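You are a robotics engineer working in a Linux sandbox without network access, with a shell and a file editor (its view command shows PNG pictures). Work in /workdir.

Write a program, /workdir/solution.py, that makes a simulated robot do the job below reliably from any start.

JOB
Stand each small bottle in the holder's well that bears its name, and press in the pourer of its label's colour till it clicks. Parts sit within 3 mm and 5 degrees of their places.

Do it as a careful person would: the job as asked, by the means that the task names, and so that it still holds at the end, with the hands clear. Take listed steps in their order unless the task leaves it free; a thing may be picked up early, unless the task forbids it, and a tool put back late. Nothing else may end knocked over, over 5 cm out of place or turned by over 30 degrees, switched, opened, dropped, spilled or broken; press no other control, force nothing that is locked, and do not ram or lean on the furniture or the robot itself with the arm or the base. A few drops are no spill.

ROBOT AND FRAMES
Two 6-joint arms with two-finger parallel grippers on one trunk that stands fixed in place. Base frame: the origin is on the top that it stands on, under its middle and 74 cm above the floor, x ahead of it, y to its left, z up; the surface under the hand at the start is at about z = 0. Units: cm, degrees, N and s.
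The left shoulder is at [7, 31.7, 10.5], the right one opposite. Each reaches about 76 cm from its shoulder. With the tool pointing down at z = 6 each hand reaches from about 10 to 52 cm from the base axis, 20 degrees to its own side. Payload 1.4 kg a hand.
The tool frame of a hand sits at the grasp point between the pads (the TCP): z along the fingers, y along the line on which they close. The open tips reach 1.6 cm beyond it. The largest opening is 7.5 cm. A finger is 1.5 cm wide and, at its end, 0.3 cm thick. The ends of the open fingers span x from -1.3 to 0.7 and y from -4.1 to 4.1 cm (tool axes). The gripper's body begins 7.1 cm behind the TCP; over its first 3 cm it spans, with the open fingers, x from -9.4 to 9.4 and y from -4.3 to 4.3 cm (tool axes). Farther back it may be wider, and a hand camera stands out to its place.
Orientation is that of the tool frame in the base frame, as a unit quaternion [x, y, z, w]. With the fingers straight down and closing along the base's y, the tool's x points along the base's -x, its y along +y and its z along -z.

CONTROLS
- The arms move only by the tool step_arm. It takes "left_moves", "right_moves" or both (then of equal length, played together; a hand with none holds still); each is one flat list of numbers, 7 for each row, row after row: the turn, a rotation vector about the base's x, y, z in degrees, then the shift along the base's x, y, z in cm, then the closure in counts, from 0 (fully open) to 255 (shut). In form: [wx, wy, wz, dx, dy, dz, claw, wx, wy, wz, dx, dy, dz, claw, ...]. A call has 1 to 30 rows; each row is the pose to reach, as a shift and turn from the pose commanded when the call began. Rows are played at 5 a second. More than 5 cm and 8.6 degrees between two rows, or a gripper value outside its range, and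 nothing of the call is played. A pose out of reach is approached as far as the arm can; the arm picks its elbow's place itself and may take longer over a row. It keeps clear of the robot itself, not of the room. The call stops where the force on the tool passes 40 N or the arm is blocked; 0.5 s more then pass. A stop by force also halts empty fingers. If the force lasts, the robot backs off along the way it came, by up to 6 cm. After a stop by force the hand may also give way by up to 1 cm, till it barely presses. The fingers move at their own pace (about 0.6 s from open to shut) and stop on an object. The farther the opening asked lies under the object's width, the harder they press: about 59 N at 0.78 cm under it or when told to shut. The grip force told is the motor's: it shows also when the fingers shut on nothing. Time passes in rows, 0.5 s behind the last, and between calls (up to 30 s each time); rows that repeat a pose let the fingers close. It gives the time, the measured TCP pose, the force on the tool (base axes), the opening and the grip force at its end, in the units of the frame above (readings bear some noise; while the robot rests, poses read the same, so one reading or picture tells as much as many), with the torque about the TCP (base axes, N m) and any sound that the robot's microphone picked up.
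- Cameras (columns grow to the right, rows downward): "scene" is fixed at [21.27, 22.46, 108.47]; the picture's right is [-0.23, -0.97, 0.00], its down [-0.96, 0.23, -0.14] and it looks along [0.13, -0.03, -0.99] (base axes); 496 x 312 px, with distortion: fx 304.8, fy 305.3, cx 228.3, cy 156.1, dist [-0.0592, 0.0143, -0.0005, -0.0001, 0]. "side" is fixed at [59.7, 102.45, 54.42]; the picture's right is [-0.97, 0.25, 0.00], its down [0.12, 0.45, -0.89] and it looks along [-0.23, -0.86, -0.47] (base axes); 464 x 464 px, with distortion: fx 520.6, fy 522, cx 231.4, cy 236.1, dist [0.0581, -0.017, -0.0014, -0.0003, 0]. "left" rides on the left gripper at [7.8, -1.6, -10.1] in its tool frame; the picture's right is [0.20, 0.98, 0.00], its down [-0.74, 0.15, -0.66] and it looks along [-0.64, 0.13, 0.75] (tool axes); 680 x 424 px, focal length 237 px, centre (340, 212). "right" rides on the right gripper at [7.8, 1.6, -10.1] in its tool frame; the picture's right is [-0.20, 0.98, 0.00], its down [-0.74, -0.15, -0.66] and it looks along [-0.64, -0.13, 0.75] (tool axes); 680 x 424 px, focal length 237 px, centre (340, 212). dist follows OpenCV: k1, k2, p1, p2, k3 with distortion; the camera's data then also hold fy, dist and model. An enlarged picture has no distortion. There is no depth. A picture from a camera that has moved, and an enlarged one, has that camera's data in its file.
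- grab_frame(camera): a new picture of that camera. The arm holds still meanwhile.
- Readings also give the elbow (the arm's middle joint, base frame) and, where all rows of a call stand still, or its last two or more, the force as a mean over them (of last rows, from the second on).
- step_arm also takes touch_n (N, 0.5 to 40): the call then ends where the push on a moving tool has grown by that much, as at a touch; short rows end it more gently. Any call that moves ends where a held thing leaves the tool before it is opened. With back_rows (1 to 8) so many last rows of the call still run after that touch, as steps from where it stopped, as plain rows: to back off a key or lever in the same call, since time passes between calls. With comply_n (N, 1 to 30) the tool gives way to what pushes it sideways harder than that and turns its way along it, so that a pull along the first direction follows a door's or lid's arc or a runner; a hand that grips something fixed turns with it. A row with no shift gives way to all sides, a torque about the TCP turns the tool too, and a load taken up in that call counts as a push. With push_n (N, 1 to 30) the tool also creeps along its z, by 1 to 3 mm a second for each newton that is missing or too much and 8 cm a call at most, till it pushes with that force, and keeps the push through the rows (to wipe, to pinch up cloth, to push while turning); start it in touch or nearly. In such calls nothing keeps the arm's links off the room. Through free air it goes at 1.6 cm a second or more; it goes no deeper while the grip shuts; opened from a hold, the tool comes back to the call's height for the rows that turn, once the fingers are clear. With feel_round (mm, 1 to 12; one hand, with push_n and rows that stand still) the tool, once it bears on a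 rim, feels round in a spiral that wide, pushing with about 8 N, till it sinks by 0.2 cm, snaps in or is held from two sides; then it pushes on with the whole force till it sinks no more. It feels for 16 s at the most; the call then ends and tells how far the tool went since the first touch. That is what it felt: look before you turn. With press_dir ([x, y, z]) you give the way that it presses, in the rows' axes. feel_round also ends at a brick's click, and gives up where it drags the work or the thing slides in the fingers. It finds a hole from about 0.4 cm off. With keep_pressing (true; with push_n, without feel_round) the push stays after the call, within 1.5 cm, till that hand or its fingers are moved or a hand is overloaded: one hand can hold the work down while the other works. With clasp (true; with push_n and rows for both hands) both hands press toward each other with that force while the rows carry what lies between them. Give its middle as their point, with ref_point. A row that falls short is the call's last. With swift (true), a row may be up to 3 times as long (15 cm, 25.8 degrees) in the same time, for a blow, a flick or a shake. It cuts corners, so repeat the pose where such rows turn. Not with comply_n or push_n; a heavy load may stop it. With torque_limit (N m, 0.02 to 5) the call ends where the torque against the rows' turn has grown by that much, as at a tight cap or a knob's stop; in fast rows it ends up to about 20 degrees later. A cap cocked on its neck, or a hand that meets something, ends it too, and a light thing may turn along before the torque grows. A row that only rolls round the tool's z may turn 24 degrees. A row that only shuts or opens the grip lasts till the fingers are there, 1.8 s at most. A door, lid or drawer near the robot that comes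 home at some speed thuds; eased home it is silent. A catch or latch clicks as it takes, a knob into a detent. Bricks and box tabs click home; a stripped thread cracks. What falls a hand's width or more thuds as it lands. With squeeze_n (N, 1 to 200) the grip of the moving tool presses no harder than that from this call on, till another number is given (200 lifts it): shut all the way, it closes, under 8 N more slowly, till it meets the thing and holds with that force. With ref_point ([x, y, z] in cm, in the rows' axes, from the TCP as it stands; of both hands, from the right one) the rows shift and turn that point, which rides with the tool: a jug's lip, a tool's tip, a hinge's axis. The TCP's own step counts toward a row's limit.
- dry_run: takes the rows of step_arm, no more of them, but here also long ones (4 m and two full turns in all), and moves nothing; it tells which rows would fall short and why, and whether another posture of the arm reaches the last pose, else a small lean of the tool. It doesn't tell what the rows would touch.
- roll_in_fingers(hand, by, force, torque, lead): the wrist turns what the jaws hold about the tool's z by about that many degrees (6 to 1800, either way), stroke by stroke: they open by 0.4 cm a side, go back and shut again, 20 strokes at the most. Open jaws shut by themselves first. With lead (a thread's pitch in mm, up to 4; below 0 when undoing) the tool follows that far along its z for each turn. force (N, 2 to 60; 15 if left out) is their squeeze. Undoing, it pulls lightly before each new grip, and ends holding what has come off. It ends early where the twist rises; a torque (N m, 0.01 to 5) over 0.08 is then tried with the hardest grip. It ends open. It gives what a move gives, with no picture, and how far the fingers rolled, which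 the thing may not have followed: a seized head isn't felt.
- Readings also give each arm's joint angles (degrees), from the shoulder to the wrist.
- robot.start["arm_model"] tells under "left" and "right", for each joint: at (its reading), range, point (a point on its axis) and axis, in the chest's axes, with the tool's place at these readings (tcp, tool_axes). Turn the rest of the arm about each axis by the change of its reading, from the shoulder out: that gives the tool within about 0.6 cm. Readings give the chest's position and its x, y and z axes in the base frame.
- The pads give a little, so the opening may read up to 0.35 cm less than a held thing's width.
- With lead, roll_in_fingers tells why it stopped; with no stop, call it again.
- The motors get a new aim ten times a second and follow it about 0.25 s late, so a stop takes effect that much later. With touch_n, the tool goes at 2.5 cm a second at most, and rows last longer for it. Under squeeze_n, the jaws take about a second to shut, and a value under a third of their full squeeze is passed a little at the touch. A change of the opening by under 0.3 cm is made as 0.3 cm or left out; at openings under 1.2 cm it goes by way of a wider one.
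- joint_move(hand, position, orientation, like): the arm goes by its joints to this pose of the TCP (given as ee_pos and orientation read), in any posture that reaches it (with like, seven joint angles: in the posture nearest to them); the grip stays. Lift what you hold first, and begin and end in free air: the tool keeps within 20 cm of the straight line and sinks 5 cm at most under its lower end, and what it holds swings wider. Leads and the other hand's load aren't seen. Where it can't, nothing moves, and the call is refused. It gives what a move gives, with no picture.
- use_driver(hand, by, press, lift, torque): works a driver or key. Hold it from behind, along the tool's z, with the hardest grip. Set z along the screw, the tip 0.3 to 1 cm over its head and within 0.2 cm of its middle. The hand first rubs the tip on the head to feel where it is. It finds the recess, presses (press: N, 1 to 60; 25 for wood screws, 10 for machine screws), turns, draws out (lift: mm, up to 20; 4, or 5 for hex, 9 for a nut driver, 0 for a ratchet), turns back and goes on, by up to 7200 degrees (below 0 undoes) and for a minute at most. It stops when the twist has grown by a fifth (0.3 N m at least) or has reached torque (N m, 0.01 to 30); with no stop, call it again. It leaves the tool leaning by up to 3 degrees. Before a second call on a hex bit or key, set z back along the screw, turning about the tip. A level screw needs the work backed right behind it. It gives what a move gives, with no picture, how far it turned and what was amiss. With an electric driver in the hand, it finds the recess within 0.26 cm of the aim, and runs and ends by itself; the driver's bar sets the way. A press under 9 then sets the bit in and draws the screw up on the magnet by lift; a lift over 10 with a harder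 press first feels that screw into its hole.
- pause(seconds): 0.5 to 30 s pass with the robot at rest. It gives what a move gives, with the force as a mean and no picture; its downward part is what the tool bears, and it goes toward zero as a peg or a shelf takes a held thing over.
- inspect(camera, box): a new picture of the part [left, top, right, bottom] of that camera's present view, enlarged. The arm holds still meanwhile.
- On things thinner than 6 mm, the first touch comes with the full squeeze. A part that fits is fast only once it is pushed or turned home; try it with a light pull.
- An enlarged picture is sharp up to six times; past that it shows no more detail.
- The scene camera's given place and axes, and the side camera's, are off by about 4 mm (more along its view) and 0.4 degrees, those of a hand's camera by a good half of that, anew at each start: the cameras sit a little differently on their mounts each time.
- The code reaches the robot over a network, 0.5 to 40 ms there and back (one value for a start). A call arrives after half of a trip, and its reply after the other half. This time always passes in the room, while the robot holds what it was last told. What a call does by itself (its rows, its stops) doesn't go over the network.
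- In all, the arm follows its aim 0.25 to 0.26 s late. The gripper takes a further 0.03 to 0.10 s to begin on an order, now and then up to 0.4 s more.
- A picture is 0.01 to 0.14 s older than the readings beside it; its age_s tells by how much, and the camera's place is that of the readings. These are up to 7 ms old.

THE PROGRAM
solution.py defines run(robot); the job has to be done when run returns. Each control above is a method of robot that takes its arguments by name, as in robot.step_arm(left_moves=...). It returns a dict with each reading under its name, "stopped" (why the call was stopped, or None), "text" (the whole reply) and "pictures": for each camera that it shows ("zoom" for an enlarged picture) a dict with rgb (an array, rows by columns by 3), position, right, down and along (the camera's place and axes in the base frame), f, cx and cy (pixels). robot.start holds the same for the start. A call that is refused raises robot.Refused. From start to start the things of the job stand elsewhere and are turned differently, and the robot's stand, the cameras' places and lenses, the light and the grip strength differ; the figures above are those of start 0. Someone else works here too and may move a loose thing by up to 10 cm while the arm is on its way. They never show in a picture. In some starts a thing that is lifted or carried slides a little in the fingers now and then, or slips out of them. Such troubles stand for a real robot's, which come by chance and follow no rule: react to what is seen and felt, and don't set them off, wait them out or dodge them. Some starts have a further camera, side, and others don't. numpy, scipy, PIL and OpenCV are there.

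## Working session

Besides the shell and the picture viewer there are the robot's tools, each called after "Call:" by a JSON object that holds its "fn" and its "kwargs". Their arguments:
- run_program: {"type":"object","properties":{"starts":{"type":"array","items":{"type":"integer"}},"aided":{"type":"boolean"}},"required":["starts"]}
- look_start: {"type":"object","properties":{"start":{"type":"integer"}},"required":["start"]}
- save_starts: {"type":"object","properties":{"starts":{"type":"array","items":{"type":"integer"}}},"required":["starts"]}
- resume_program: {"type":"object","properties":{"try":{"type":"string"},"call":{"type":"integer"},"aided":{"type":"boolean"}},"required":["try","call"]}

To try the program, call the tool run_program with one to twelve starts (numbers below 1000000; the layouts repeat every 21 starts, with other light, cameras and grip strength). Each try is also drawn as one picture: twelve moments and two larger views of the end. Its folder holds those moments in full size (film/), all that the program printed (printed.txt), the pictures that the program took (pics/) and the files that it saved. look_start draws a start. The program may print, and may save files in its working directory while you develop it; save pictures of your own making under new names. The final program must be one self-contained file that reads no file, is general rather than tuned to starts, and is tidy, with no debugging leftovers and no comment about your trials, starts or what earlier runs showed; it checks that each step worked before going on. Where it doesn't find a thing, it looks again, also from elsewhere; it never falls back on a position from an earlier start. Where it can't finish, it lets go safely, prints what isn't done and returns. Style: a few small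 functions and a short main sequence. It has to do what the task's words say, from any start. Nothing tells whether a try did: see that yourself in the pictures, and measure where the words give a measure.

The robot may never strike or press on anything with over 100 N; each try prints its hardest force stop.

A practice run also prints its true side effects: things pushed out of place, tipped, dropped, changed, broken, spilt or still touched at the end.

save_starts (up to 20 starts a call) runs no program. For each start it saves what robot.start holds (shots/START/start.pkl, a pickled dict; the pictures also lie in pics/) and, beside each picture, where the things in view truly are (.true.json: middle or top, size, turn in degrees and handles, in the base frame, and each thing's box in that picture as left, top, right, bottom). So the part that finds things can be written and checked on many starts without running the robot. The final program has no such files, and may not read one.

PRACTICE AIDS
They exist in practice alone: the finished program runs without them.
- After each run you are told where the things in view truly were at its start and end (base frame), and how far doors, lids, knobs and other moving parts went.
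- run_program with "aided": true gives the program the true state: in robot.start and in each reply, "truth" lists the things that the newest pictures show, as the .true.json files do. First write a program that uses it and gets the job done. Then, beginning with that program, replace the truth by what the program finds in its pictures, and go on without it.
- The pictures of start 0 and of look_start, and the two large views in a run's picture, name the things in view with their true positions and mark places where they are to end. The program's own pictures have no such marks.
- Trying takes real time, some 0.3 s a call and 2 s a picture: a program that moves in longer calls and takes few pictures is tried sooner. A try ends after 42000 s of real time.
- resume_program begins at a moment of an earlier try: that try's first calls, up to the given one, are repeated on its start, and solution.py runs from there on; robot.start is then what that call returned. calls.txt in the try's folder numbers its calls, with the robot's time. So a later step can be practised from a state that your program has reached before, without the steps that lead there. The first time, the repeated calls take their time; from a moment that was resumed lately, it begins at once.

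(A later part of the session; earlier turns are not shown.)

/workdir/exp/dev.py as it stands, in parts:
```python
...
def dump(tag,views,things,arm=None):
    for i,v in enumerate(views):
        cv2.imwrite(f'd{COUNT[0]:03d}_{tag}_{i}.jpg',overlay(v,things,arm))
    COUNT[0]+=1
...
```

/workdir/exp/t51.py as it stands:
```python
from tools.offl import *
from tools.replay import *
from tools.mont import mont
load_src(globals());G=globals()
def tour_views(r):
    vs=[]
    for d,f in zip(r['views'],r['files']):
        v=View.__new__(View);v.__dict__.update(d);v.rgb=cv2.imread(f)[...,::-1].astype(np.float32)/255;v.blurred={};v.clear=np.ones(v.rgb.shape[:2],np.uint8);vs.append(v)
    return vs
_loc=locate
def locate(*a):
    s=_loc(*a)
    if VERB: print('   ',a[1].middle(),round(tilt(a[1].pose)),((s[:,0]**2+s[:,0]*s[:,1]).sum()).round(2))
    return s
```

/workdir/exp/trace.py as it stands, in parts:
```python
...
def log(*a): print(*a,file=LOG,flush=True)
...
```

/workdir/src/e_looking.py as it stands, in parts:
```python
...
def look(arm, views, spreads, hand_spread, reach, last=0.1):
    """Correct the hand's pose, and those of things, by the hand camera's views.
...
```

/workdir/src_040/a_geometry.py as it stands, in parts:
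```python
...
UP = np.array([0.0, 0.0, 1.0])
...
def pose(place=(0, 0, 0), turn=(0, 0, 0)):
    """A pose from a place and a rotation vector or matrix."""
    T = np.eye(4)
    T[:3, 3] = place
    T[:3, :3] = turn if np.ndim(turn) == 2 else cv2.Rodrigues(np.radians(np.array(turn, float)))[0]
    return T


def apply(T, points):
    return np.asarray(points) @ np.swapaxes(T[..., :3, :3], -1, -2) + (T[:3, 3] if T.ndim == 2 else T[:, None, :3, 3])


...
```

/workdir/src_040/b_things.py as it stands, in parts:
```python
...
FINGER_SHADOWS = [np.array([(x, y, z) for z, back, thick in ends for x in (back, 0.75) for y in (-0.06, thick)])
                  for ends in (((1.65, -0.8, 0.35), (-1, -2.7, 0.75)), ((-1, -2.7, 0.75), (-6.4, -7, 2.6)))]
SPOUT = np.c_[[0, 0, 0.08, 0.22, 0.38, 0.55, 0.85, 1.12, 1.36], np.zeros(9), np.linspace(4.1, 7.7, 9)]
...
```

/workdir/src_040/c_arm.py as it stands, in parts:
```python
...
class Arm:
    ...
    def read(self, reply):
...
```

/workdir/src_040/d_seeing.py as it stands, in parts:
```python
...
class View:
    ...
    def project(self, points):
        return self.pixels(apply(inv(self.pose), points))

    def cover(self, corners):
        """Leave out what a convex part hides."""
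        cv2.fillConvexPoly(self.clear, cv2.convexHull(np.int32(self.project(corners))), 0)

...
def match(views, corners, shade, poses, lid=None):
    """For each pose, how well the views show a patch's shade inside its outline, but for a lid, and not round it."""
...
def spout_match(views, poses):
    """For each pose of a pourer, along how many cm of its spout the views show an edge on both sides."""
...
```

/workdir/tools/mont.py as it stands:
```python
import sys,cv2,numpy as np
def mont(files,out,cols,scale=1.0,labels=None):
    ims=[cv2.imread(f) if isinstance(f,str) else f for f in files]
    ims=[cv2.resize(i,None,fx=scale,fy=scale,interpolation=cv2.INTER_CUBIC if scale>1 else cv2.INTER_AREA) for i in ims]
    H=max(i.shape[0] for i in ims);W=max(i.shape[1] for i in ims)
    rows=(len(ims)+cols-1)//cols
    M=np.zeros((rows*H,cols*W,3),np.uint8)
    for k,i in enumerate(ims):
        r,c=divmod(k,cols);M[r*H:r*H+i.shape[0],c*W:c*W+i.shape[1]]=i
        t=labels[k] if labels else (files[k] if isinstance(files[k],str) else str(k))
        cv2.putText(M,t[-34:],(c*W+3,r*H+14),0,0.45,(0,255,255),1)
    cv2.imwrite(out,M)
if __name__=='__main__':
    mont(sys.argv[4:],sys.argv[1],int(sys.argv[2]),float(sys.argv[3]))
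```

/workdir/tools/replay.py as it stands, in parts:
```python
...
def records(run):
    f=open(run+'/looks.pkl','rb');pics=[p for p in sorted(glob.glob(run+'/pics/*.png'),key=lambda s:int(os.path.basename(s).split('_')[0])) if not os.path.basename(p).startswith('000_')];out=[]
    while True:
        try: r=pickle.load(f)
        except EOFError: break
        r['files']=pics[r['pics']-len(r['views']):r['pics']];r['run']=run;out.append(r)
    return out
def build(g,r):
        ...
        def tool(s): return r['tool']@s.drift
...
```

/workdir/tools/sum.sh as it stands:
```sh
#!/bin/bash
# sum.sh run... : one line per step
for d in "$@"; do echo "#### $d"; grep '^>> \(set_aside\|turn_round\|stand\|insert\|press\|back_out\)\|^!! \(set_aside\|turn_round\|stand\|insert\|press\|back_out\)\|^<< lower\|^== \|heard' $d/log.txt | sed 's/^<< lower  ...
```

Call:
{"fn": "run_program", "kwargs": {"starts": [126,147,135,136,137,138,139,140,141,142,143,144], "aided": true}}

```text
start 126: the program ran to its end; ended at 1050 s after 733 calls; force stops 1, the hardest at 40 N; side effects: none; picture: runs/043_start126/film.png
truly, at the start (base frame, cm): spiced rum bottle middle [64.8, 38.5, 5.9], turned -44.0 degrees; peach syrup bottle middle [23.2, 47.4, 5.9], turned 108.0 degrees; basil syrup bottle middle [15.1, -2.6, 5.9], turned 103.0 degrees; cacao syrup bottle middle [36.1, 12.8, 5.9], turned -69.0 degrees; blue pourer middle [47.0, 20.4, 1.5], turned 143.0 degrees; orange pourer middle [57.6, 44.7, 1.5], turned 96.0 degrees; green pourer middle [53.9, 42.4, 1.4], turned -153.0 degrees; red pourer middle [44.9, 26.0, 1.5], turned -15.0 degrees; pourer block middle [24.0, 32.5, 1.4], turned -135.0 degrees; leaflet middle [56.0, 5.7, 13.3], turned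 -138.0 degrees
truly, at the end (base frame, cm): spiced rum bottle middle [41.9, 32.7, 6.9], turned -45.0 degrees; peach syrup bottle middle [35.8, 26.7, 6.9], turned 78.0 degrees; basil syrup bottle middle [29.9, 20.7, 6.9], turned -166.0 degrees; cacao syrup bottle middle [23.8, 14.7, 6.9], turned -141.0 degrees; blue pourer middle [42.0, 32.8, 14.8], turned 10.0 degrees; orange pourer middle [35.9, 26.7, 14.8], turned 36.0 degrees; green pourer middle [29.9, 20.6, 14.8], turned -56.0 degrees; red pourer middle [23.9, 14.7, 14.8], turned 19.0 degrees; pourer block middle [24.0, 32.5, 1.4], turned -135.0 degrees; leaflet middle [56.0, 5.7, 13.3], turned -138.0 degrees
Setback: the arm was stopped: stopped in row 17 (left hand): the force on the tool passed its limit at 40 N (the readings are from after the stop); the commanded pose is now the measured one.

start 147: the program ran to its end; ended at 833 s after 557 calls; force stops 0; side effects: none; picture: runs/043_start147/film.png
truly, at the start (base frame, cm): spiced rum bottle middle [64.8, 38.5, 5.9], turned -44.0 degrees; peach syrup bottle middle [23.2, 47.2, 5.9], turned 101.0 degrees; basil syrup bottle middle [15.1, -2.6, 5.9], turned 103.0 degrees; cacao syrup bottle middle [36.1, 12.8, 5.9], turned -69.0 degrees; blue pourer middle [47.0, 20.4, 1.5], turned 143.0 degrees; orange pourer middle [57.6, 44.7, 1.5], turned 96.0 degrees; green pourer middle [53.9, 42.4, 1.4], turned -153.0 degrees; red pourer middle [44.9, 26.0, 1.5], turned -15.0 degrees; pourer block middle [24.0, 32.5, 1.4], turned -135.0 degrees; leaflet middle [56.0, 5.7, 13.3], turned -138.0 degrees
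truly, at the end (base frame, cm): spiced rum bottle middle [42.0, 32.7, 6.9], turned -54.0 degrees; peach syrup bottle middle [35.9, 26.8, 6.9], turned 76.0 degrees; basil syrup bottle middle [29.9, 20.6, 6.9], turned -166.0 degrees; cacao syrup bottle middle [23.8, 14.6, 6.9], turned -145.0 degrees; blue pourer middle [42.0, 32.7, 14.8], turned 37.0 degrees; orange pourer middle [36.0, 26.8, 14.8], turned 41.0 degrees; green pourer middle [29.9, 20.7, 14.8], turned 86.0 degrees; red pourer middle [23.8, 14.7, 14.8], turned 56.0 degrees; pourer block middle [24.0, 32.5, 1.4], turned -135.0 degrees; leaflet middle [56.0, 5.7, 13.3], turned -138.0 degrees

start 135: the program ran to its end; ended at 812 s after 633 calls; force stops 0; side effects: none; picture: runs/043_start135/film.png
truly, at the start (base frame, cm): spiced rum bottle middle [10.3, -11.0, 5.9], turned -21.0 degrees; peach syrup bottle middle [10.7, 4.5, 5.9], turned 133.0 degrees; basil syrup bottle middle [29.3, -51.9, 5.9], turned -134.0 degrees; cacao syrup bottle middle [49.4, -20.6, 5.9], turned 121.0 degrees; blue pourer middle [48.8, -39.3, 1.5], turned -24.0 degrees; orange pourer middle [25.1, 2.7, 1.5], turned -127.0 degrees; green pourer middle [36.8, -7.4, 1.5], turned 35.0 degrees; red pourer middle [17.9, -36.9, 1.5], turned 163.0 degrees; pourer block middle [24.0, -25.5, 1.4], turned -45.0 degrees; leaflet middle [58.2, -8.3, 13.3], turned -45.0 degrees
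truly, at the end (base frame, cm): spiced rum bottle middle [23.9, -7.6, 6.9], turned -10.0 degrees; peach syrup bottle middle [29.8, -13.5, 6.9], turned 49.0 degrees; basil syrup bottle middle [35.9, -19.6, 6.9], turned -103.0 degrees; cacao syrup bottle middle [41.8, -25.6, 6.9], turned 82.0 degrees; blue pourer middle [23.9, -7.6, 14.8], turned 124.0 degrees; orange pourer middle [29.8, -13.5, 14.8], turned 101.0 degrees; green pourer middle [35.9, -19.6, 14.8], turned 35.0 degrees; red pourer middle [41.9, -25.6, 14.8], turned 7.0 degrees; pourer block middle [24.0, -25.5, 1.4], turned -45.0 degrees; leaflet middle [58.2, -8.3, 13.3], turned -45.0 degrees
Setback: the red pourer is not where it was.

start 136: the program ran to its end; ended at 829 s after 624 calls; force stops 0; side effects: none; picture: runs/043_start136/film.png
truly, at the start (base frame, cm): spiced rum bottle middle [20.4, 13.8, 5.9], turned -57.0 degrees; peach syrup bottle middle [15.6, -20.8, 5.9], turned -127.0 degrees; basil syrup bottle middle [63.1, -20.7, 5.9], turned -149.0 degrees; cacao syrup bottle middle [54.0, -17.4, 5.9], turned -35.0 degrees; blue pourer middle [39.2, -16.1, 5.0], turned 89.0 degrees; orange pourer middle [32.7, 0.5, 1.5], turned -163.0 degrees; green pourer middle [25.8, -13.3, 1.5], turned 38.0 degrees; red pourer middle [43.7, -37.9, 1.5], turned 125.0 degrees; pourer block middle [27.6, -21.9, 1.4], turned -45.0 degrees; leaflet middle [58.5, 7.6, 13.3], turned -47.0 degrees
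truly, at the end (base frame, cm): spiced rum bottle middle [27.5, -4.0, 6.9], turned -87.0 degrees; peach syrup bottle middle [33.3, -10.1, 6.9], turned -140.0 degrees; basil syrup bottle middle [39.5, -16.1, 6.9], turned -110.0 degrees; cacao syrup bottle middle [45.4, -22.0, 6.9], turned -76.0 degrees; blue pourer middle [27.5, -4.0, 14.8], turned 27.0 degrees; orange pourer middle [33.3, -10.1, 14.8], turned 90.0 degrees; green pourer middle [39.6, -16.1, 14.8], turned 49.0 degrees; red pourer middle [45.4, -22.0, 14.8], turned 110.0 degrees; pourer block middle [27.6, -21.9, 1.4], turned -45.0 degrees

start 137: the program ran to its end; ended at 841 s after 674 calls; force stops 0; side effects: none; picture: runs/043_start137/film.png
truly, at the start (base frame, cm): spiced rum bottle middle [18.4, 13.6, 5.9], turned -168.0 degrees; peach syrup bottle middle [35.6, 1.8, 5.9], turned 30.0 degrees; basil syrup bottle middle [57.2, -17.8, 5.9], turned -129.0 degrees; cacao syrup bottle middle [59.5, -48.4, 5.9], turned -54.0 degrees; blue pourer middle [46.5, -8.1, 1.5], turned 92.0 degrees; orange pourer middle [36.5, -41.1, 1.5], turned -155.0 degrees; green pourer middle [25.2, -32.0, 1.5], turned 160.0 degrees; red pourer middle [19.2, -8.6, 1.5], turned 5.0 degrees; pourer block middle [31.1, -25.5, 1.4], turned -45.0 degrees; leaflet middle [63.2, 1.3, 13.3], turned -39.0 degrees
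truly, at the end (base frame, cm): spiced rum bottle middle [30.9, -7.6, 6.9], turned 159.0 degrees; peach syrup bottle middle [37.0, -13.7, 6.9], turned -24.0 degrees; basil syrup bottle middle [42.9, -19.6, 6.9], turned -161.0 degrees; cacao syrup bottle middle [49.0, -25.7, 6.9], turned 8.0 degrees; blue pourer middle [30.9, -7.6, 14.8], turned 74.0 degrees; orange pourer middle [37.0, -13.7, 14.8], turned 48.0 degrees; green pourer middle [42.9, -19.6, 14.8], turned 138.0 degrees; red pourer middle [49.1, -25.7, 14.8], turned -15.0 degrees; pourer block middle [31.1, -25.5, 1.4], turned -45.0 degrees

start 138: the program ran to its end; ended at 938 s after 628 calls; force stops 0; side effects: none; picture: runs/043_start138/film.png
truly, at the start (base frame, cm): spiced rum bottle middle [11.8, 3.4, 5.9], turned 132.0 degrees; peach syrup bottle middle [27.0, 14.9, 5.9], turned 109.0 degrees; basil syrup bottle middle [33.6, 5.8, 5.9], turned 129.0 degrees; cacao syrup bottle middle [33.0, -31.6, 5.9], turned -174.0 degrees; blue pourer middle [35.6, -12.0, 5.0], turned 163.0 degrees; orange pourer middle [48.2, -16.2, 1.5], turned 31.0 degrees; green pourer middle [49.7, -30.3, 1.5], turned 130.0 degrees; red pourer middle [11.1, -7.5, 1.5], turned 128.0 degrees; pourer block middle [24.0, -18.4, 1.4], turned -45.0 degrees; leaflet middle [57.5, 6.5, 13.3], turned -54.0 degrees
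truly, at the end (base frame, cm): spiced rum bottle middle [23.9, -0.5, 6.9], turned 83.0 degrees; peach syrup bottle middle [29.9, -6.5, 6.9], turned 38.0 degrees; basil syrup bottle middle [35.9, -12.6, 6.9], turned 108.0 degrees; cacao syrup bottle middle [41.8, -18.6, 6.9], turned -174.0 degrees; blue pourer middle [23.9, -0.5, 14.8], turned -157.0 degrees; orange pourer middle [29.9, -6.5, 14.8], turned 71.0 degrees; green pourer middle [35.9, -12.5, 14.8], turned 77.0 degrees; red pourer middle [41.8, -18.5, 14.8], turned 51.0 degrees; pourer block middle [24.0, -18.4, 1.4], turned -45.0 degrees

start 139: the program ran to its end; ended at 800 s after 628 calls; force stops 0; side effects: none; picture: runs/043_start139/film.png
truly, at the start (base frame, cm): spiced rum bottle middle [15.4, 10.7, 5.9], turned -142.0 degrees; peach syrup bottle middle [33.9, -1.6, 5.9], turned -90.0 degrees; basil syrup bottle middle [57.7, -32.3, 5.9], turned 91.0 degrees; cacao syrup bottle middle [16.7, -36.7, 5.9], turned 74.0 degrees; blue pourer middle [42.5, -13.0, 1.5], turned -101.0 degrees; orange pourer middle [14.5, -9.6, 1.5], turned 44.0 degrees; green pourer middle [34.6, -38.8, 1.5], turned -170.0 degrees; red pourer middle [25.0, 8.9, 1.5], turned -47.0 degrees; pourer block middle [20.5, -21.9, 1.4], turned -45.0 degrees; leaflet middle [54.3, 3.9, 13.3], turned -47.0 degrees
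truly, at the end (base frame, cm): spiced rum bottle middle [20.4, -4.0, 6.9], turned -164.0 degrees; peach syrup bottle middle [26.3, -10.1, 6.9], turned -155.0 degrees; basil syrup bottle middle [32.3, -16.0, 6.9], turned 87.0 degrees; cacao syrup bottle middle [38.4, -22.1, 6.9], turned 146.0 degrees; blue pourer middle [20.4, -4.0, 14.8], turned 16.0 degrees; orange pourer middle [26.3, -10.1, 14.8], turned 31.0 degrees; green pourer middle [32.3, -16.0, 14.8], turned 101.0 degrees; red pourer middle [38.4, -22.1, 14.8], turned 38.0 degrees; pourer block middle [20.5, -21.9, 1.4], turned -45.0 degrees; leaflet middle [54.3, 3.9, 13.3], turned -47.0 degrees

start 140: the program ran to its end; ended at 911 s after 613 calls; force stops 0; side effects: none; picture: runs/043_start140/film.png
truly, at the start (base frame, cm): spiced rum bottle middle [17.6, 4.6, 5.9], turned 28.0 degrees; peach syrup bottle middle [20.6, -8.7, 5.9], turned 40.0 degrees; basil syrup bottle middle [24.4, -38.6, 5.9], turned 151.0 degrees; cacao syrup bottle middle [60.3, -46.9, 5.9], turned -70.0 degrees; blue pourer middle [39.0, -1.7, 1.5], turned 41.0 degrees; orange pourer middle [36.6, -24.9, 1.5], turned -146.0 degrees; green pourer middle [60.7, -30.1, 1.5], turned 141.0 degrees; red pourer middle [48.2, -12.6, 1.5], turned 62.0 degrees; pourer block middle [31.1, -25.5, 1.4], turned -45.0 degrees; leaflet middle [53.5, 6.8, 13.3], turned -52.0 degrees
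truly, at the end (base frame, cm): spiced rum bottle middle [30.9, -7.7, 6.9], turned 9.0 degrees; peach syrup bottle middle [36.9, -13.7, 6.9], turned 5.0 degrees; basil syrup bottle middle [42.9, -19.6, 6.9], turned -171.0 degrees; cacao syrup bottle middle [48.9, -25.7, 6.9], turned 4.0 degrees; blue pourer middle [30.9, -7.6, 14.8], turned 126.0 degrees; orange pourer middle [36.9, -13.6, 14.8], turned 41.0 degrees; green pourer middle [43.0, -19.5, 14.8], turned 53.0 degrees; red pourer middle [49.0, -25.6, 14.8], turned 48.0 degrees; pourer block middle [31.1, -25.5, 1.4], turned -45.0 degrees

start 141: the program ran to its end; ended at 744 s after 607 calls; force stops 0; side effects: none; picture: runs/043_start141/film.png
truly, at the start (base frame, cm): spiced rum bottle middle [31.5, 5.8, 5.9], turned 54.0 degrees; peach syrup bottle middle [17.0, -13.3, 5.9], turned 1.0 degrees; basil syrup bottle middle [42.4, -36.7, 5.9], turned 92.0 degrees; cacao syrup bottle middle [52.5, -46.7, 5.9], turned -160.0 degrees; blue pourer middle [51.0, -14.9, 1.5], turned -99.0 degrees; orange pourer middle [14.5, 1.7, 1.5], turned -179.0 degrees; green pourer middle [15.5, -21.9, 1.5], turned 44.0 degrees; red pourer middle [38.1, -1.1, 1.5], turned -162.0 degrees; pourer block middle [31.1, -25.5, 1.4], turned -45.0 degrees; leaflet middle [57.2, 3.2, 13.3], turned -43.0 degrees
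truly, at the end (base frame, cm): spiced rum bottle middle [31.0, -7.6, 6.9], turned 56.0 degrees; peach syrup bottle middle [37.0, -13.7, 6.9], turned -46.0 degrees; basil syrup bottle middle [43.0, -19.6, 6.9], turned 94.0 degrees; cacao syrup bottle middle [49.0, -25.6, 6.9], turned -151.0 degrees; blue pourer middle [31.1, -7.5, 14.8], turned 10.0 degrees; orange pourer middle [37.0, -13.7, 14.8], turned 177.0 degrees; green pourer middle [42.9, -19.6, 14.8], turned 155.0 degrees; red pourer middle [49.0, -25.6, 14.8], turned 47.0 degrees; pourer block middle [31.1, -25.5, 1.4], turned -45.0 degrees

start 142: the program ran to its end; ended at 761 s after 675 calls; force stops 0; side effects: none; picture: runs/043_start142/film.png
truly, at the start (base frame, cm): spiced rum bottle middle [32.5, 4.7, 5.9], turned 33.0 degrees; peach syrup bottle middle [9.7, -10.0, 5.9], turned -39.0 degrees; basil syrup bottle middle [51.6, -12.0, 5.9], turned 25.0 degrees; cacao syrup bottle middle [48.2, -35.7, 5.9], turned -74.0 degrees; blue pourer middle [45.5, -5.6, 1.5], turned -20.0 degrees; orange pourer middle [18.9, 10.0, 1.5], turned 113.0 degrees; green pourer middle [32.4, -27.0, 4.8], turned -147.0 degrees; red pourer middle [38.6, -15.1, 3.0], turned 47.0 degrees; pourer block middle [30.1, -25.8, 1.4], turned -27.0 degrees; leaflet middle [53.7, 11.1, 13.3], turned -42.0 degrees
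truly, at the end (base frame, cm): spiced rum bottle middle [27.4, -4.1, 6.9], turned 34.0 degrees; peach syrup bottle middle [33.5, -10.1, 6.9], turned -110.0 degrees; basil syrup bottle middle [39.5, -16.1, 6.9], turned -4.0 degrees; cacao syrup bottle middle [45.4, -22.1, 6.9], turned -73.0 degrees; blue pourer middle [27.5, -4.1, 14.8], turned 44.0 degrees; orange pourer middle [33.5, -10.1, 14.8], turned 81.0 degrees; green pourer middle [39.4, -16.2, 14.8], turned -117.0 degrees; red pourer middle [45.4, -22.1, 14.8], turned -11.0 degrees; pourer block middle [30.1, -25.8, 1.4], turned -27.0 degrees

start 143: the program ran to its end; ended at 893 s after 636 calls; force stops 0; side effects: none; picture: runs/043_start143/film.png
truly, at the start (base frame, cm): spiced rum bottle middle [20.0, -1.3, 5.9], turned 82.0 degrees; peach syrup bottle middle [18.3, -35.2, 5.9], turned 109.0 degrees; basil syrup bottle middle [49.2, -16.6, 5.9], turned 60.0 degrees; cacao syrup bottle middle [57.2, -40.7, 5.9], turned 60.0 degrees; blue pourer middle [38.6, -47.7, 1.5], turned -151.0 degrees; orange pourer middle [39.6, -22.5, 5.0], turned -79.0 degrees; green pourer middle [34.7, -6.8, 1.5], turned 153.0 degrees; red pourer middle [33.1, -17.2, 5.0], turned 163.0 degrees; leaflet middle [63.2, -2.8, 13.3], turned -49.0 degrees; pourer block middle [27.6, -29.0, 1.4], turned -45.0 degrees
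truly, at the end (base frame, cm): spiced rum bottle middle [27.4, -11.2, 6.9], turned 51.0 degrees; peach syrup bottle middle [33.4, -17.2, 6.9], turned 156.0 degrees; basil syrup bottle middle [39.4, -23.2, 6.9], turned 23.0 degrees; cacao syrup bottle middle [45.4, -29.1, 6.9], turned 57.0 degrees; blue pourer middle [27.4, -11.1, 14.8], turned 66.0 degrees; orange pourer middle [33.4, -17.1, 14.8], turned 52.0 degrees; green pourer middle [39.4, -23.1, 14.8], turned 57.0 degrees; red pourer middle [45.4, -29.1, 14.8], turned -173.0 degrees; pourer block middle [27.6, -29.0, 1.4], turned -45.0 degrees
Setback: the blue pourer is not where it was.

start 144: the program ran to its end; ended at 856 s after 616 calls; force stops 0; side effects: none; picture: runs/043_start144/film.png
truly, at the start (base frame, cm): spiced rum bottle middle [72.9, 29.0, 5.9], turned -26.0 degrees; peach syrup bottle middle [45.9, 37.1, 5.9], turned -69.0 degrees; basil syrup bottle middle [24.4, -4.6, 5.9], turned -151.0 degrees; cacao syrup bottle middle [16.0, 2.0, 5.9], turned -17.0 degrees; blue pourer middle [48.1, 8.3, 1.5], turned -170.0 degrees; orange pourer middle [28.5, 37.0, 1.5], turned 160.0 degrees; green pourer middle [28.1, 15.6, 1.5], turned 109.0 degrees; red pourer middle [38.4, 0.7, 1.5], turned -177.0 degrees; pourer block middle [31.1, 25.5, 1.4], turned -135.0 degrees; leaflet middle [60.2, -2.4, 13.3], turned -134.0 degrees
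truly, at the end (base frame, cm): spiced rum bottle middle [49.0, 25.5, 6.9], turned 16.0 degrees; peach syrup bottle middle [43.0, 19.6, 6.9], turned -45.0 degrees; basil syrup bottle middle [36.9, 13.6, 6.9], turned -60.0 degrees; cacao syrup bottle middle [30.9, 7.7, 6.9], turned 70.0 degrees; blue pourer middle [49.0, 25.5, 14.8], turned -23.0 degrees; orange pourer middle [43.0, 19.7, 14.8], turned 70.0 degrees; green pourer middle [37.0, 13.6, 14.8], turned 0.0 degrees; red pourer middle [30.9, 7.6, 14.8], turned -70.0 degrees; pourer block middle [31.1, 25.5, 1.4], turned -135.0 degrees
```

```bash
cd /workdir; tools/sum.sh runs/043_start126; n=$(grep -n "passed its limit" runs/043_start126/log.txt | head -1 | cut -d: -f1); sed -n "$((n-34)),$((n+14))p" runs/043_start126/log.txt | cut -c1-240; grep '^== survey' runs/043_start126/log.txt
```

```text
#### runs/043_start126
 [survey 85s] | set_aside blueP 0.81 | set_aside orangeP 0.83 | set_aside redP 0.85 | stand blueB 2.98 | stand orangeB 2.97 | stand greenB 2.95 | stand redB 2.95 | insert blueP 2.29 | press blueP 'snap' | insert orangeP 2.24 | press orangeP 'snap' | insert greenP 2.39 | press greenP !!the arm was stopped: stopped in row 17 (left hand): the force on the tool passed its limit at 40 N (the rea | back_out [survey 23s] | set_aside greenP 1.04 | insert greenP 2.24 | press greenP 'snap', 'stops so far': '1, the hardest at 40 N' | insert redP 2.30 | press redP 'snap', 'stops so far': '1, the hardest at 40 N'== end 1043s 733 calls
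484 t=730.7 n7 held [29.49 20.59 11.08] aim-q [-0.06  0.15  0.71  1.19 -0.41  0.18] F [1.2 0.2 0. ] op 2.85 
485 t=732.6 n7 held [29.61 20.83 10.92] aim-q [-0.55  0.14  1.17  1.52  1.    0.9 ] F [ 0.  -0.3  2.1] op 2.85 
486 t=734.5 n7 held [29.77 20.79 10.78] aim-q [-0.53  0.63  1.07  1.64  0.49  0.92] F [-0.2  0.2  3.3] op 2.85 
<< lower 16.1s 2.390652020935544
487 t=735.7 n3 held [29.83 20.76 10.89] aim-q [-0.12  0.08  0.13 -0.18  0.01  0.03] F [-0.83  0.14  0.77] op 2.85 
 look d088 hand [-0.06 -0.06 -0.01 -0.03  0.04 -0.37] | h 4.2  | pg [0.62 0.52] [ 0.02 -0.01 -0.02 -0.   -0.16 -0.01] | bg [0.82 0.79] [ 0.02 -0.02 -0.02  0.05 -0.09 -0.  ]
>> let_go
490 t=737.1 n3 held [29.77 20.72 10.88] aim-q [-0.17 -0.04  0.1  -0.3   0.03  0.13] F [-0.75  0.38  0.08] op 2.85 
491 t=738.8 n5 held [29.28 20.72 13.91] aim-q [-0.03 -0.1   0.11 -0.32 -0.02  0.04] F [-0.42  0.03 -0.32] op 5.05 
492 t=741.0 n8 held [24.22 21.37 17.18] aim-q [-0.58 -0.44 -0.65  0.9   1.05  0.8 ] F [ 1.   1.4 -1. ] op 5.05 
 look d089 hand [ 0.18  0.09  0.12  0.24 -0.35  0.19] | h 3.0  | bg [0.61 0.77]  | pg [0.79 0.51] [-0.39  0.02 -0.19  0.71  8.36 -0.  ]
<< let_go 4.8s 
<< feed 43.7s 
<< insert 70.8s 
>> press green pourer
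saved 495 press
>> reach_for green pourer
498 t=743.6 n5 held [24.31 21.45 17.28] aim-q [-0.34 -0.42 -0.56  0.57  0.99  0.5 ] F [ 1.23  1.01 -1.32] op 3.46 
499 t=748.5 n20 held [28.63 21.51 22.51] aim-q [ 0.4   0.49 -0.92  0.84 -0.7  -0.99] F [-1.5 -0.2 -2.6] op 3.46 
 look d090 hand [-0.1   0.33 -0.03 -0.17 -0.41  0.  ] | h 8.5  | bg [0.69 0.16]  | pg [0.84 0.08] [ 0.3  -0.04  0.07 -1.03 -5.82 -0.  ]
506 t=750.6 n5 held [28.39 21.86 22.66] aim-q [ 0.35  0.51 -0.89  0.84 -0.64 -0.89] F [-1.28 -0.11 -1.86] op 3.46 
507 t=752.5 n7 held [29.22 21.11 19.62] aim-q [-0.32 -0.13  1.36 -0.79 -0.08  0.61] F [0.5 0.  3. ] op 3.46 
508 t=754.7 n8 held [29.14 21.05 19.54] aim-q [-0.25  0.96  1.28  1.59 -0.82  0.64] F [-0.7  0.7  3.5] op 3.46 
509 t=756.6 n7 held [29.13 21.06 19.53] aim-q [-0.26  1.24  1.26  2.07 -0.93  0.54] F [ 0.1 -0.6  5.2] op 3.46 
 look d091 hand [-0.1   0.23 -0.05 -0.53 -0.73  0.22] | h 7.9  | bg [0.63 0.13]  | pg [0.88 0.21] [ 0.25  0.05  0.14  0.89  0.78 -0.  ]
512 t=759.2 n9 held [29.36 21.12 19.65] aim-q [-0.24  1.21 -0.58  1.54 -1.27 -0.34] F [-1.8  0.3  1.1] op 3.46 
513 t=761.3 n8 held [29.24 21.15 19.66] aim-q [-0.22  1.21 -0.03  0.96 -1.39  0.78] F [-1.3  1.1  1.5] op 3.46 
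514 t=763.3 n7 held [29.35 21.03 19.65] aim-q [-0.17  1.29  0.39  0.92 -1.51  0.55] F [-0.1  0.8  3.6] op 3.46 
515 t=766.0 n11 held [30.93 20.8  19.  ] aim-q [-0.12  2.77  3.1  -0.29 -1.35 -0.2 ] F [-5.3  0.1 14.1] op 3.46 
516 t=768.0 n7 held [30.88 20.8  18.92] aim-q [ 0.14  2.84  3.19  1.12 -3.2  -0.1 ] F [-5.1 -0.6 13.6] op 3.46 
517 t=770.2 n8 held [30.82 20.77 18.83] aim-q [ 0.18  4.41  3.43  3.79 -3.31  1.46] F [-6.9  0.5 16.1] op 3.48 
518 t=772.1 n7 held [30.8  20.68 18.83] aim-q [ 0.35  4.53  3.79  4.24 -3.55  1.59] F [-5.3  1.2 17.9] op 3.48 
<< reach_for 26.2s (1.2, 2.4)
519 t=773.8 n5 held [31.48 20.4  19.1 ] aim-q [ 0.42  3.97  4.24  5.66 -4.26  1.28] F [-5.04  0.73 17.82] op 1.41 
520 t=777.7 n24 held [31.48 20.43 19.62] aim-q [0. 0. 0. 0. 0. 0.] F [-0.4 -0.1  2.2] op 1.39 {'stopped': 'stopped in row 17 (left hand): the force on the tool passed its limit at 40 N (the readings are from after the stop); the commanded p
!! press the arm was stopped: stopped in row 17 (left hand): the force on the tool passed its limit at 40 N (the readings are from after the stop); the commanded pose is now the measured one
>> back_out
saved 520 back_out
521 t=778.9 n3 held [31.44 20.38 19.58] aim-q [-0.05  0.5   0.32  0.4  -0.71  0.29] F [-0.74  0.64  3.07] op 1.39 {'stops so far': '1, the hardest at 40 N'}
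522 t=780.6 n5 held [31.42 20.28 19.32] aim-q [-0.04 -0.01  0.35  0.23 -0.4   0.2 ] F [0.15 0.33 0.75] op 4.88 {'stops so far': '1, the hardest at 40 N'}
523 t=782.3 n6 held [29.47 20.97 21.99] aim-q [-0.47 -0.4  -0.97  0.64  0.58  0.54] F [ 0.8  0.6 -0.8] op 4.88 {'stops so far': '1, the hardest at 40 N'}
524 t=784.1 n6 held [28.08 21.15 23.99] aim-q [-0.27  0.49 -1.1   0.66  0.95  0.48] F [-0.2  1.4 -1.6] op 4.88 {'stops so far': '1, the hardest at 40 N'}
<< back_out 3.7s 
525 t=789.3 n23 held [18.54 12.1  23.27] aim-q [ 0.71  0.3  -0.16  1.34 -0.75  0.41] F [ 0.1 -1.4  1.7] op 4.88 {'stops so far': '1, the hardest at 40 N'}
 look d092 hand [ 0.06  0.14 -0.08  0.19 -0.08 -0.25] | h 4.3 
529 t=792.9 n14 held [21.75 14.74 23.22] aim-q [-0.3   0.69 -1.62  1.17  0.96 -1.1 ] F [-0.5  1.9 -1.4] op 4.88 {'stops so far': '1, the hardest at 40 N'}
 look d093 hand [-0.06  0.13 -0.08  0.36 -0.    0.21] | h 6.4 
531 t=796.4 n14 held [26.94 24.75 23.37] aim-q [ 0.13  0.34 -0.3   0.68 -0.22  0.97] F [ 0.4 -1.1  0.8] op 4.88 {'stops so far': '1, the hardest at 40 N'}
 look d094 hand [ 0.11  0.   -0.06 -0.05 -0.05  0.02] | h 5.5 
== survey 85s | None block [23.8 32.6 -0. ] 0 | blue bottle [64.5 38.5  6. ] 0 | orange bottle [22.9 47.4  6. ] 0 | green bottle [14.9 -2.5  6. ] 0 | red bottle [35.8 12.9  6. ] 0 | blue pourer [46.1 19.5  1.5] 90 | orange pourer [56.2 44.6  1.5] 90 | green pourer [54.2 41.4  1.5] 90 | red pourer [44.8 27.2  1.5] 90
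== survey 23s | None block [23.8 32.6 -0. ] 0 | blue bottle [41.7 32.8  7. ] 0 | orange bottle [35.5 26.7  7. ] 0 | green bottle [29.6 20.7  7. ] 0 | red bottle [23.5 14.7  7. ] 0 | blue pourer [41.6 32.7 13.5] 0 | orange pourer [35.6 26.7 13.5] 0 | green pourer [31.2 20.2 13.9] 1 | red pourer [21.6  1.6  1.5] 90
```

```bash
cd /workdir; ls runs/043_start126/d0[89]*; python3 tools/mont.py v/m.jpg 2 1.0 runs/043_start126/d089_look_0.jpg runs/043_start126/d090_look_0.jpg runs/043_start126/d091_look_0.jpg runs/043_start126/d100_look_0.jpg; n=$(grep -n "^== survey 23s" runs/043_start126/log.txt | head -1 | cut -d: -f1); sed -n "$((n+1)),$((n+24))p" runs/043_start126/log.txt | cut -c1-200
```

```text
runs/043_start126/d080_look_0.jpg
runs/043_start126/d081_look_0.jpg
runs/043_start126/d082_look_0.jpg
runs/043_start126/d083_look_0.jpg
runs/043_start126/d084_look_0.jpg
runs/043_start126/d085_look_0.jpg
runs/043_start126/d086_look_0.jpg
runs/043_start126/d087_look_0.jpg
runs/043_start126/d088_look_0.jpg
runs/043_start126/d089_look_0.jpg
runs/043_start126/d090_look_0.jpg
runs/043_start126/d091_look_0.jpg
>> set_aside green pourer
saved 544 set_aside
>> take green pourer
>> reach_for green pourer
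546 t=815.8 n5 held [31.7  18.79 23.92] aim-q [-0.19  0.37 -1.   -0.92 -0.19 -0.54] F [-0.99  0.99 -1.71] op 5.19 {'stops so far': '1, the hardest at 40 N'}
547 t=819.9 n17 held [25.61 21.32 17.03] aim-q [-0.95  0.45  0.17 -0.66  1.71  1.31] F [0.5 0.5 1. ] op 5.19 {'stops so far': '1, the hardest at 40 N'}
 look d100 hand [ 0.43 -0.05 -0.75  0.61 -1.26  0.45] | h 2.8  | bg [0.15 0.57]  | pg [0.93 0.4 ] [-0.04  0.11 -0.51  2.32  3.41 -0.  ]
551 t=822.3 n5 held [26.06 21.27 16.27] aim-q [-0.84  0.47  0.08 -0.56  1.42  0.91] F [0.65 0.66 1.2 ] op 5.19 {'stops so far': '1, the hardest at 40 N'}
552 t=824.4 n7 held [28.42 20.35 14.73] aim-q [-0.08  0.4   0.55 -0.98  1.15 -0.76] F [0.3 0.2 1. ] op 5.19 {'stops so far': '1, the hardest at 40 N'}
 look d101 hand [-0.36 -0.05  0.24 -0.28  0.14 -0.2 ] | h 2.4  | bg [0.24 0.53]  | pg [0.72 0.31] [-0.22 -0.06  0.2   0.97  0.63  0.02]
555 t=826.5 n7 held [28.31 20.52 14.74] aim-q [-0.29  0.75  0.24 -0.85  1.4  -0.1 ] F [-1.6 -0.4  1. ] op 5.19 {'stops so far': '1, the hardest at 40 N'}
556 t=829.0 n10 held [30.57 20.55 13.33] aim-q [ 0.26  0.34  0.06 -1.22  0.94  0.38] F [-0.8 -0.5  0.8] op 5.19 {'stops so far': '1, the hardest at 40 N'}
557 t=831.2 n8 held [30.65 20.1  13.81] aim-q [ 0.37  0.1   0.03 -0.75 -0.77  0.38] F [ 0.8 -0.6  0.8] op 5.19 {'stops so far': '1, the hardest at 40 N'}
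<< reach_for 15.8s (3, 0.0)
558 t=832.9 n5 held [30.61 20.04 13.77] aim-q [ 0.18  0.17  0.01 -0.82 -0.19  0.49] F [-0.48 -0.74  0.42] op 2.85 {'stops so far': '1, the hardest at 40 N'}
559 t=835.0 n8 held [31.03 20.16 14.51] aim-q [-0.04  0.2  -1.5   1.41 -0.03  0.29] F [-1.   0.8 -1.6] op 2.87 {'stops so far': '1, the hardest at 40 N'}
<< take 20.1s 
>> bring
560 t=841.1 n26 held [31.98 48.78  4.67] aim-q [0.69 1.24 0.06 1.3  0.56 0.03] F [ 0.4 -0.4  0.6] op 2.85 {'stops so far': '1, the hardest at 40 N'}
<< bring 6.1s 
 look d102 hand [0. 0. 0. 0. 0. 0.] | h 0.0  | pg [0.66 0.87] [-0.12 -0.01 -0.12  0.2   1.6  -0.65]
563 t=843.2 n7 held [32.24 49.27  2.39] aim-q [-0.34  1.33 -0.3   0.36  0.71  0.3 ] F [-0.3  1.3  0.6] op 2.85 {'stops so far': '1, the hardest at 40 N'}
>> lower
564 t=845.1 n7 held [32.04 49.11  2.09] aim-q [-0.34  1.39 -0.49  1.08  0.41  0.29] F [-0.5  0.   0. ] op 2.85 {'stops so far': '1, the hardest at 40 N'}
```

View /workdir/v/m.jpg

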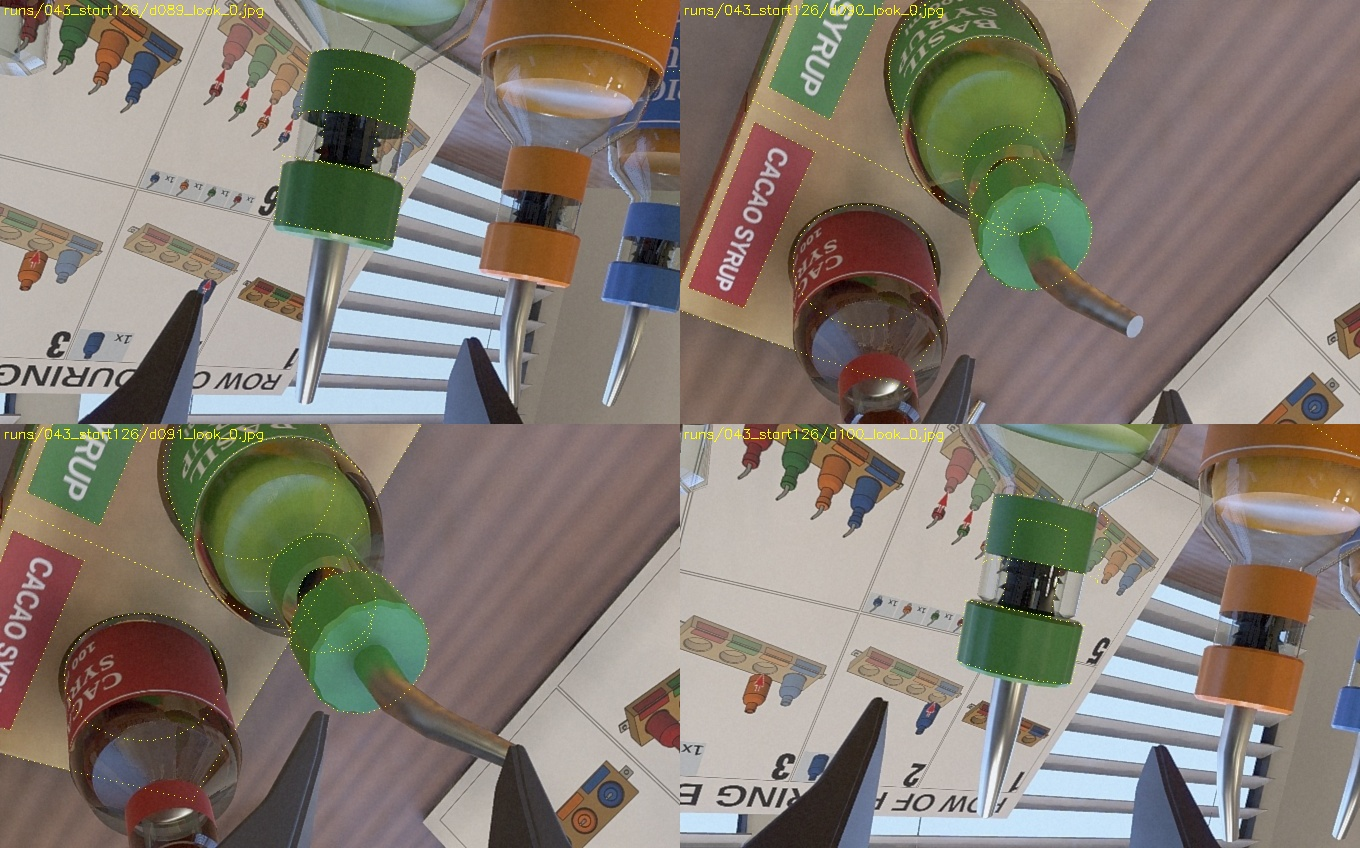

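```bash
cd /workdir; cat tools/replay.py | head -40; cat > exp/t74.py <<'E'
exec(open('exp/t51.py').read().split('_loc=locate')[0])
run='runs/043_start126';ims=[]
for r in records(run):
    if r['by']=='tour' or not 80<=r['id']<=91: continue
    a,vs,sp=build(G,r)
    if r['by']=='refine':
        for view, corners, side in itertools.product(vs, FINGER_SHADOWS, (-1, 1)):
            view.cover(apply(a.tool(), (corners + [0, a.opening / 2, 0]) * [1, side, 1]))
    look(a,vs,sp,*r['args']);p=[t for t in sp if t.kind=='pourer' and t.colour=='green']
    if not p: continue
    p=p[0];T=a.tool()@p.pose if p is a.load else p.pose
    v=spout_match(vs,T@np.array([pose(turn=s*UP) for s in range(0,360,20)]))
    print(r['id'],r['by'],v.round(1))
    im=(vs[-1].rgb[...,::-1]*255).astype(np.uint8).copy()
    for u in vs[-1].project(apply(T,SPOUT)): cv2.circle(im,tuple(np.rint(u).astype(int)),2,(0,255,255),-1)
    cv2.imwrite(f'v/s{r["id"]}.jpg',im)
E
python3 - < exp/t74.py
```

```text
import pickle,glob,os,cv2,numpy as np
def records(run):
    f=open(run+'/looks.pkl','rb');pics=[p for p in sorted(glob.glob(run+'/pics/*.png'),key=lambda s:int(os.path.basename(s).split('_')[0])) if not os.path.basename(p).startswith('000_')];out=[]
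    while True:
        try: r=pickle.load(f)
        except EOFError: break
        r['files']=pics[r['pics']-len(r['views']):r['pics']];r['run']=run;out.append(r)
    return out
def build(g,r):
    vs=[]
    for d,f in zip(r['views'],r['files']):
        v=g['View'].__new__(g['View']);v.__dict__.update(d);v.rgb=cv2.imread(f)[...,::-1].astype(np.float32)/255;v.blurred={};v.clear=np.ones(v.rgb.shape[:2],np.uint8);vs.append(v)
    class A:
        lens=r['lens'];drift=np.eye(4);load=None;opening=r['opening']
        def tool(s): return r['tool']@s.drift
        def held(s): return s.tool()@s.load.pose if s.load else s.tool()
    a=A();sp={}
    for k,p,c,s,l in r['things']:
        t=g['Thing'](k,p.copy(),c);sp[t]=s
        if l: a.load=t
    return a,vs,sp
def centre(g,a,t):
    return g['apply'](a.held() if t is a.load else t.pose,(0,0,4.0 if t.kind=='pourer' else 5.9))
82 refine [-1.6 -1.  -0.9 -1.7 -2.  -1.8 -2.2 -2.2 -2.2 -2.2 -2.1 -2.1 -2.  -1.9 -1.8 -1.8 -1.7 -1.7]
83 refine [-1.2 -1.3 -1.3 -1.4 -2.  -1.9 -2.1 -2.3 -2.3 -2.2 -2.  -2.  -1.9 -1.7 -1.6 -1.4 -1.5 -1.2]
84 watch [0.8 0.7 0.3 0.4 0.6 0.9 1.8 1.  1.2 1.3 1.1 1.1 1.1 1.8 2.  2.3 1.5 1.1]
85 watch [0.8 0.8 0.7 0.7 1.  1.2 2.2 1.5 1.6 1.5 1.2 1.5 1.5 1.5 2.2 2.3 1.4 1.1]
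86 watch [0.9 0.9 0.7 0.6 1.  1.3 2.2 1.4 1.5 1.6 1.3 1.5 1.3 1.6 2.  2.2 1.5 1.1]
87 watch [0.9 0.9 0.8 0.8 0.9 1.4 2.4 1.4 1.8 1.1 1.6 1.6 1.3 1.5 2.  2.3 1.5 1. ]
88 watch [0.9 0.6 0.6 0.4 0.8 1.2 1.9 1.7 1.2 1.4 1.8 1.5 1.6 1.6 2.1 2.3 1.6 1.1]
89 refine [1.7 1.9 0.7 1.5 2.4 2.4 3.4 2.1 1.7 2.  1.1 1.7 1.5 1.9 2.4 3.5 2.1 2.9]
90 refine [0.8 1.2 1.4 1.3 0.9 0.5 0.3 0.2 0.3 0.1 0.4 0.5 0.8 2.1 2.8 0.4 0.1 0.4]
91 refine [ 1.2  1.9  2.   1.3  0.7  0.6  0.5  0.4  0.1 -0.   0.8  0.4  1.2  1.6  2.8  2.7  1.6  1. ]
```

```bash
cd /workdir; cat > exp/t75.py <<'E'
exec(open('exp/t51.py').read().split('_loc=locate')[0])
import glob,re
out=[]
def votes(r,colour):
    a,vs,sp=build(G,r)
    if r['by']=='refine':
        for view, corners, side in itertools.product(vs, FINGER_SHADOWS, (-1, 1)):
            view.cover(apply(a.tool(), (corners + [0, a.opening / 2, 0]) * [1, side, 1]))
    look(a,vs,sp,*r['args']);p=[t for t in sp if t.kind=='pourer' and t.colour==colour][0]
    T=a.tool()@p.pose if p is a.load else p.pose
    yaw=np.degrees(np.arctan2(T[1,0],T[0,0]))
    return yaw,spout_match(vs,T@np.array([pose(turn=(s-yaw)*UP) for s in range(0,360,10)]))
for run in sorted(glob.glob('runs/04[123]*')):
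    if not os.path.exists(run+'/film.png'): continue
    L=open(run+'/log.txt').read().split('\n');R={r['id']:r for r in records(run) if r['by']!='tour'}
    for i,l in enumerate(L):
        m=re.match(r'>> press (\w+)',l)
        if not m or not L[i-1].startswith('<< insert'): continue
        ids=lambda ls:[int(x.split()[1][1:]) for x in ls if x.startswith(' look')]
        before=ids(L[:i])[-1];j=next(k for k in range(i,len(L)) if 'reach_for' in L[k] and L[k][:2] in('<<','!!'));after=ids(L[i:j])
        try:
            _,side=votes(R[before],m[1]);_,top=votes(R[after[0]],m[1]);used,top2=votes(R[after[-1]],m[1])
        except Exception as e: print(run,e);continue
        t=[t for t in R[after[0]]['truth'] if t['name']==m[1]+' pourer']
        if t: out.append((run[5:],m[1],t[0]['yaw'],used,side,top,top2))
pickle.dump(out,open('exp/spout.pkl','wb'))
E
time python3 - < exp/t75.py; python3 - <<'E'
import pickle,numpy as np
o=pickle.load(open('/workdir/exp/spout.pkl','rb'));w=lambda a:(np.array(a)+180)%360-180
print(len(o));y=np.array([x[2] for x in o])
off=np.degrees(np.angle(np.exp(1j*np.radians(np.array([x[5].argmax()*10 for x in o])-y)).mean()));print('offset',off)
for n,e in dict(used=[x[3] for x in o],top=[x[5].argmax()*10 for x in o],side_top=[(x[4]+x[5]).argmax()*10 for x in o],all=[(x[4]+x[5]+x[6]).argmax()*10 for x in o],tops=[(x[5]+x[6]).argmax()*10 for x in o]).items():
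    d=np.abs(w(np.array(e)-y-round(off/90)*90));print(n,np.median(d).round(0),np.sort(d)[-14:].round(0))
E
```

```text
123
offset -2.2560241213989336
used 6.0 [19. 20. 20. 20. 20. 21. 21. 21. 25. 26. 28. 31. 34. 65.]
top 6.0 [ 67.  72.  82.  86. 101. 103. 111. 122. 139. 141. 143. 150. 161. 174.]
side_top 7.0 [41. 42. 43. 50. 51. 52. 53. 56. 59. 64. 67. 72. 79. 95.]
all 6.0 [ 39.  41.  42.  51.  52.  53.  59.  62.  64.  71.  79. 126. 133. 174.]
tops 5.0 [ 72.  72.  91. 101. 126. 128. 133. 138. 139. 153. 153. 166. 171. 174.]
real	1m10.727s
user	1m8.787s
sys	0m1.900s
```

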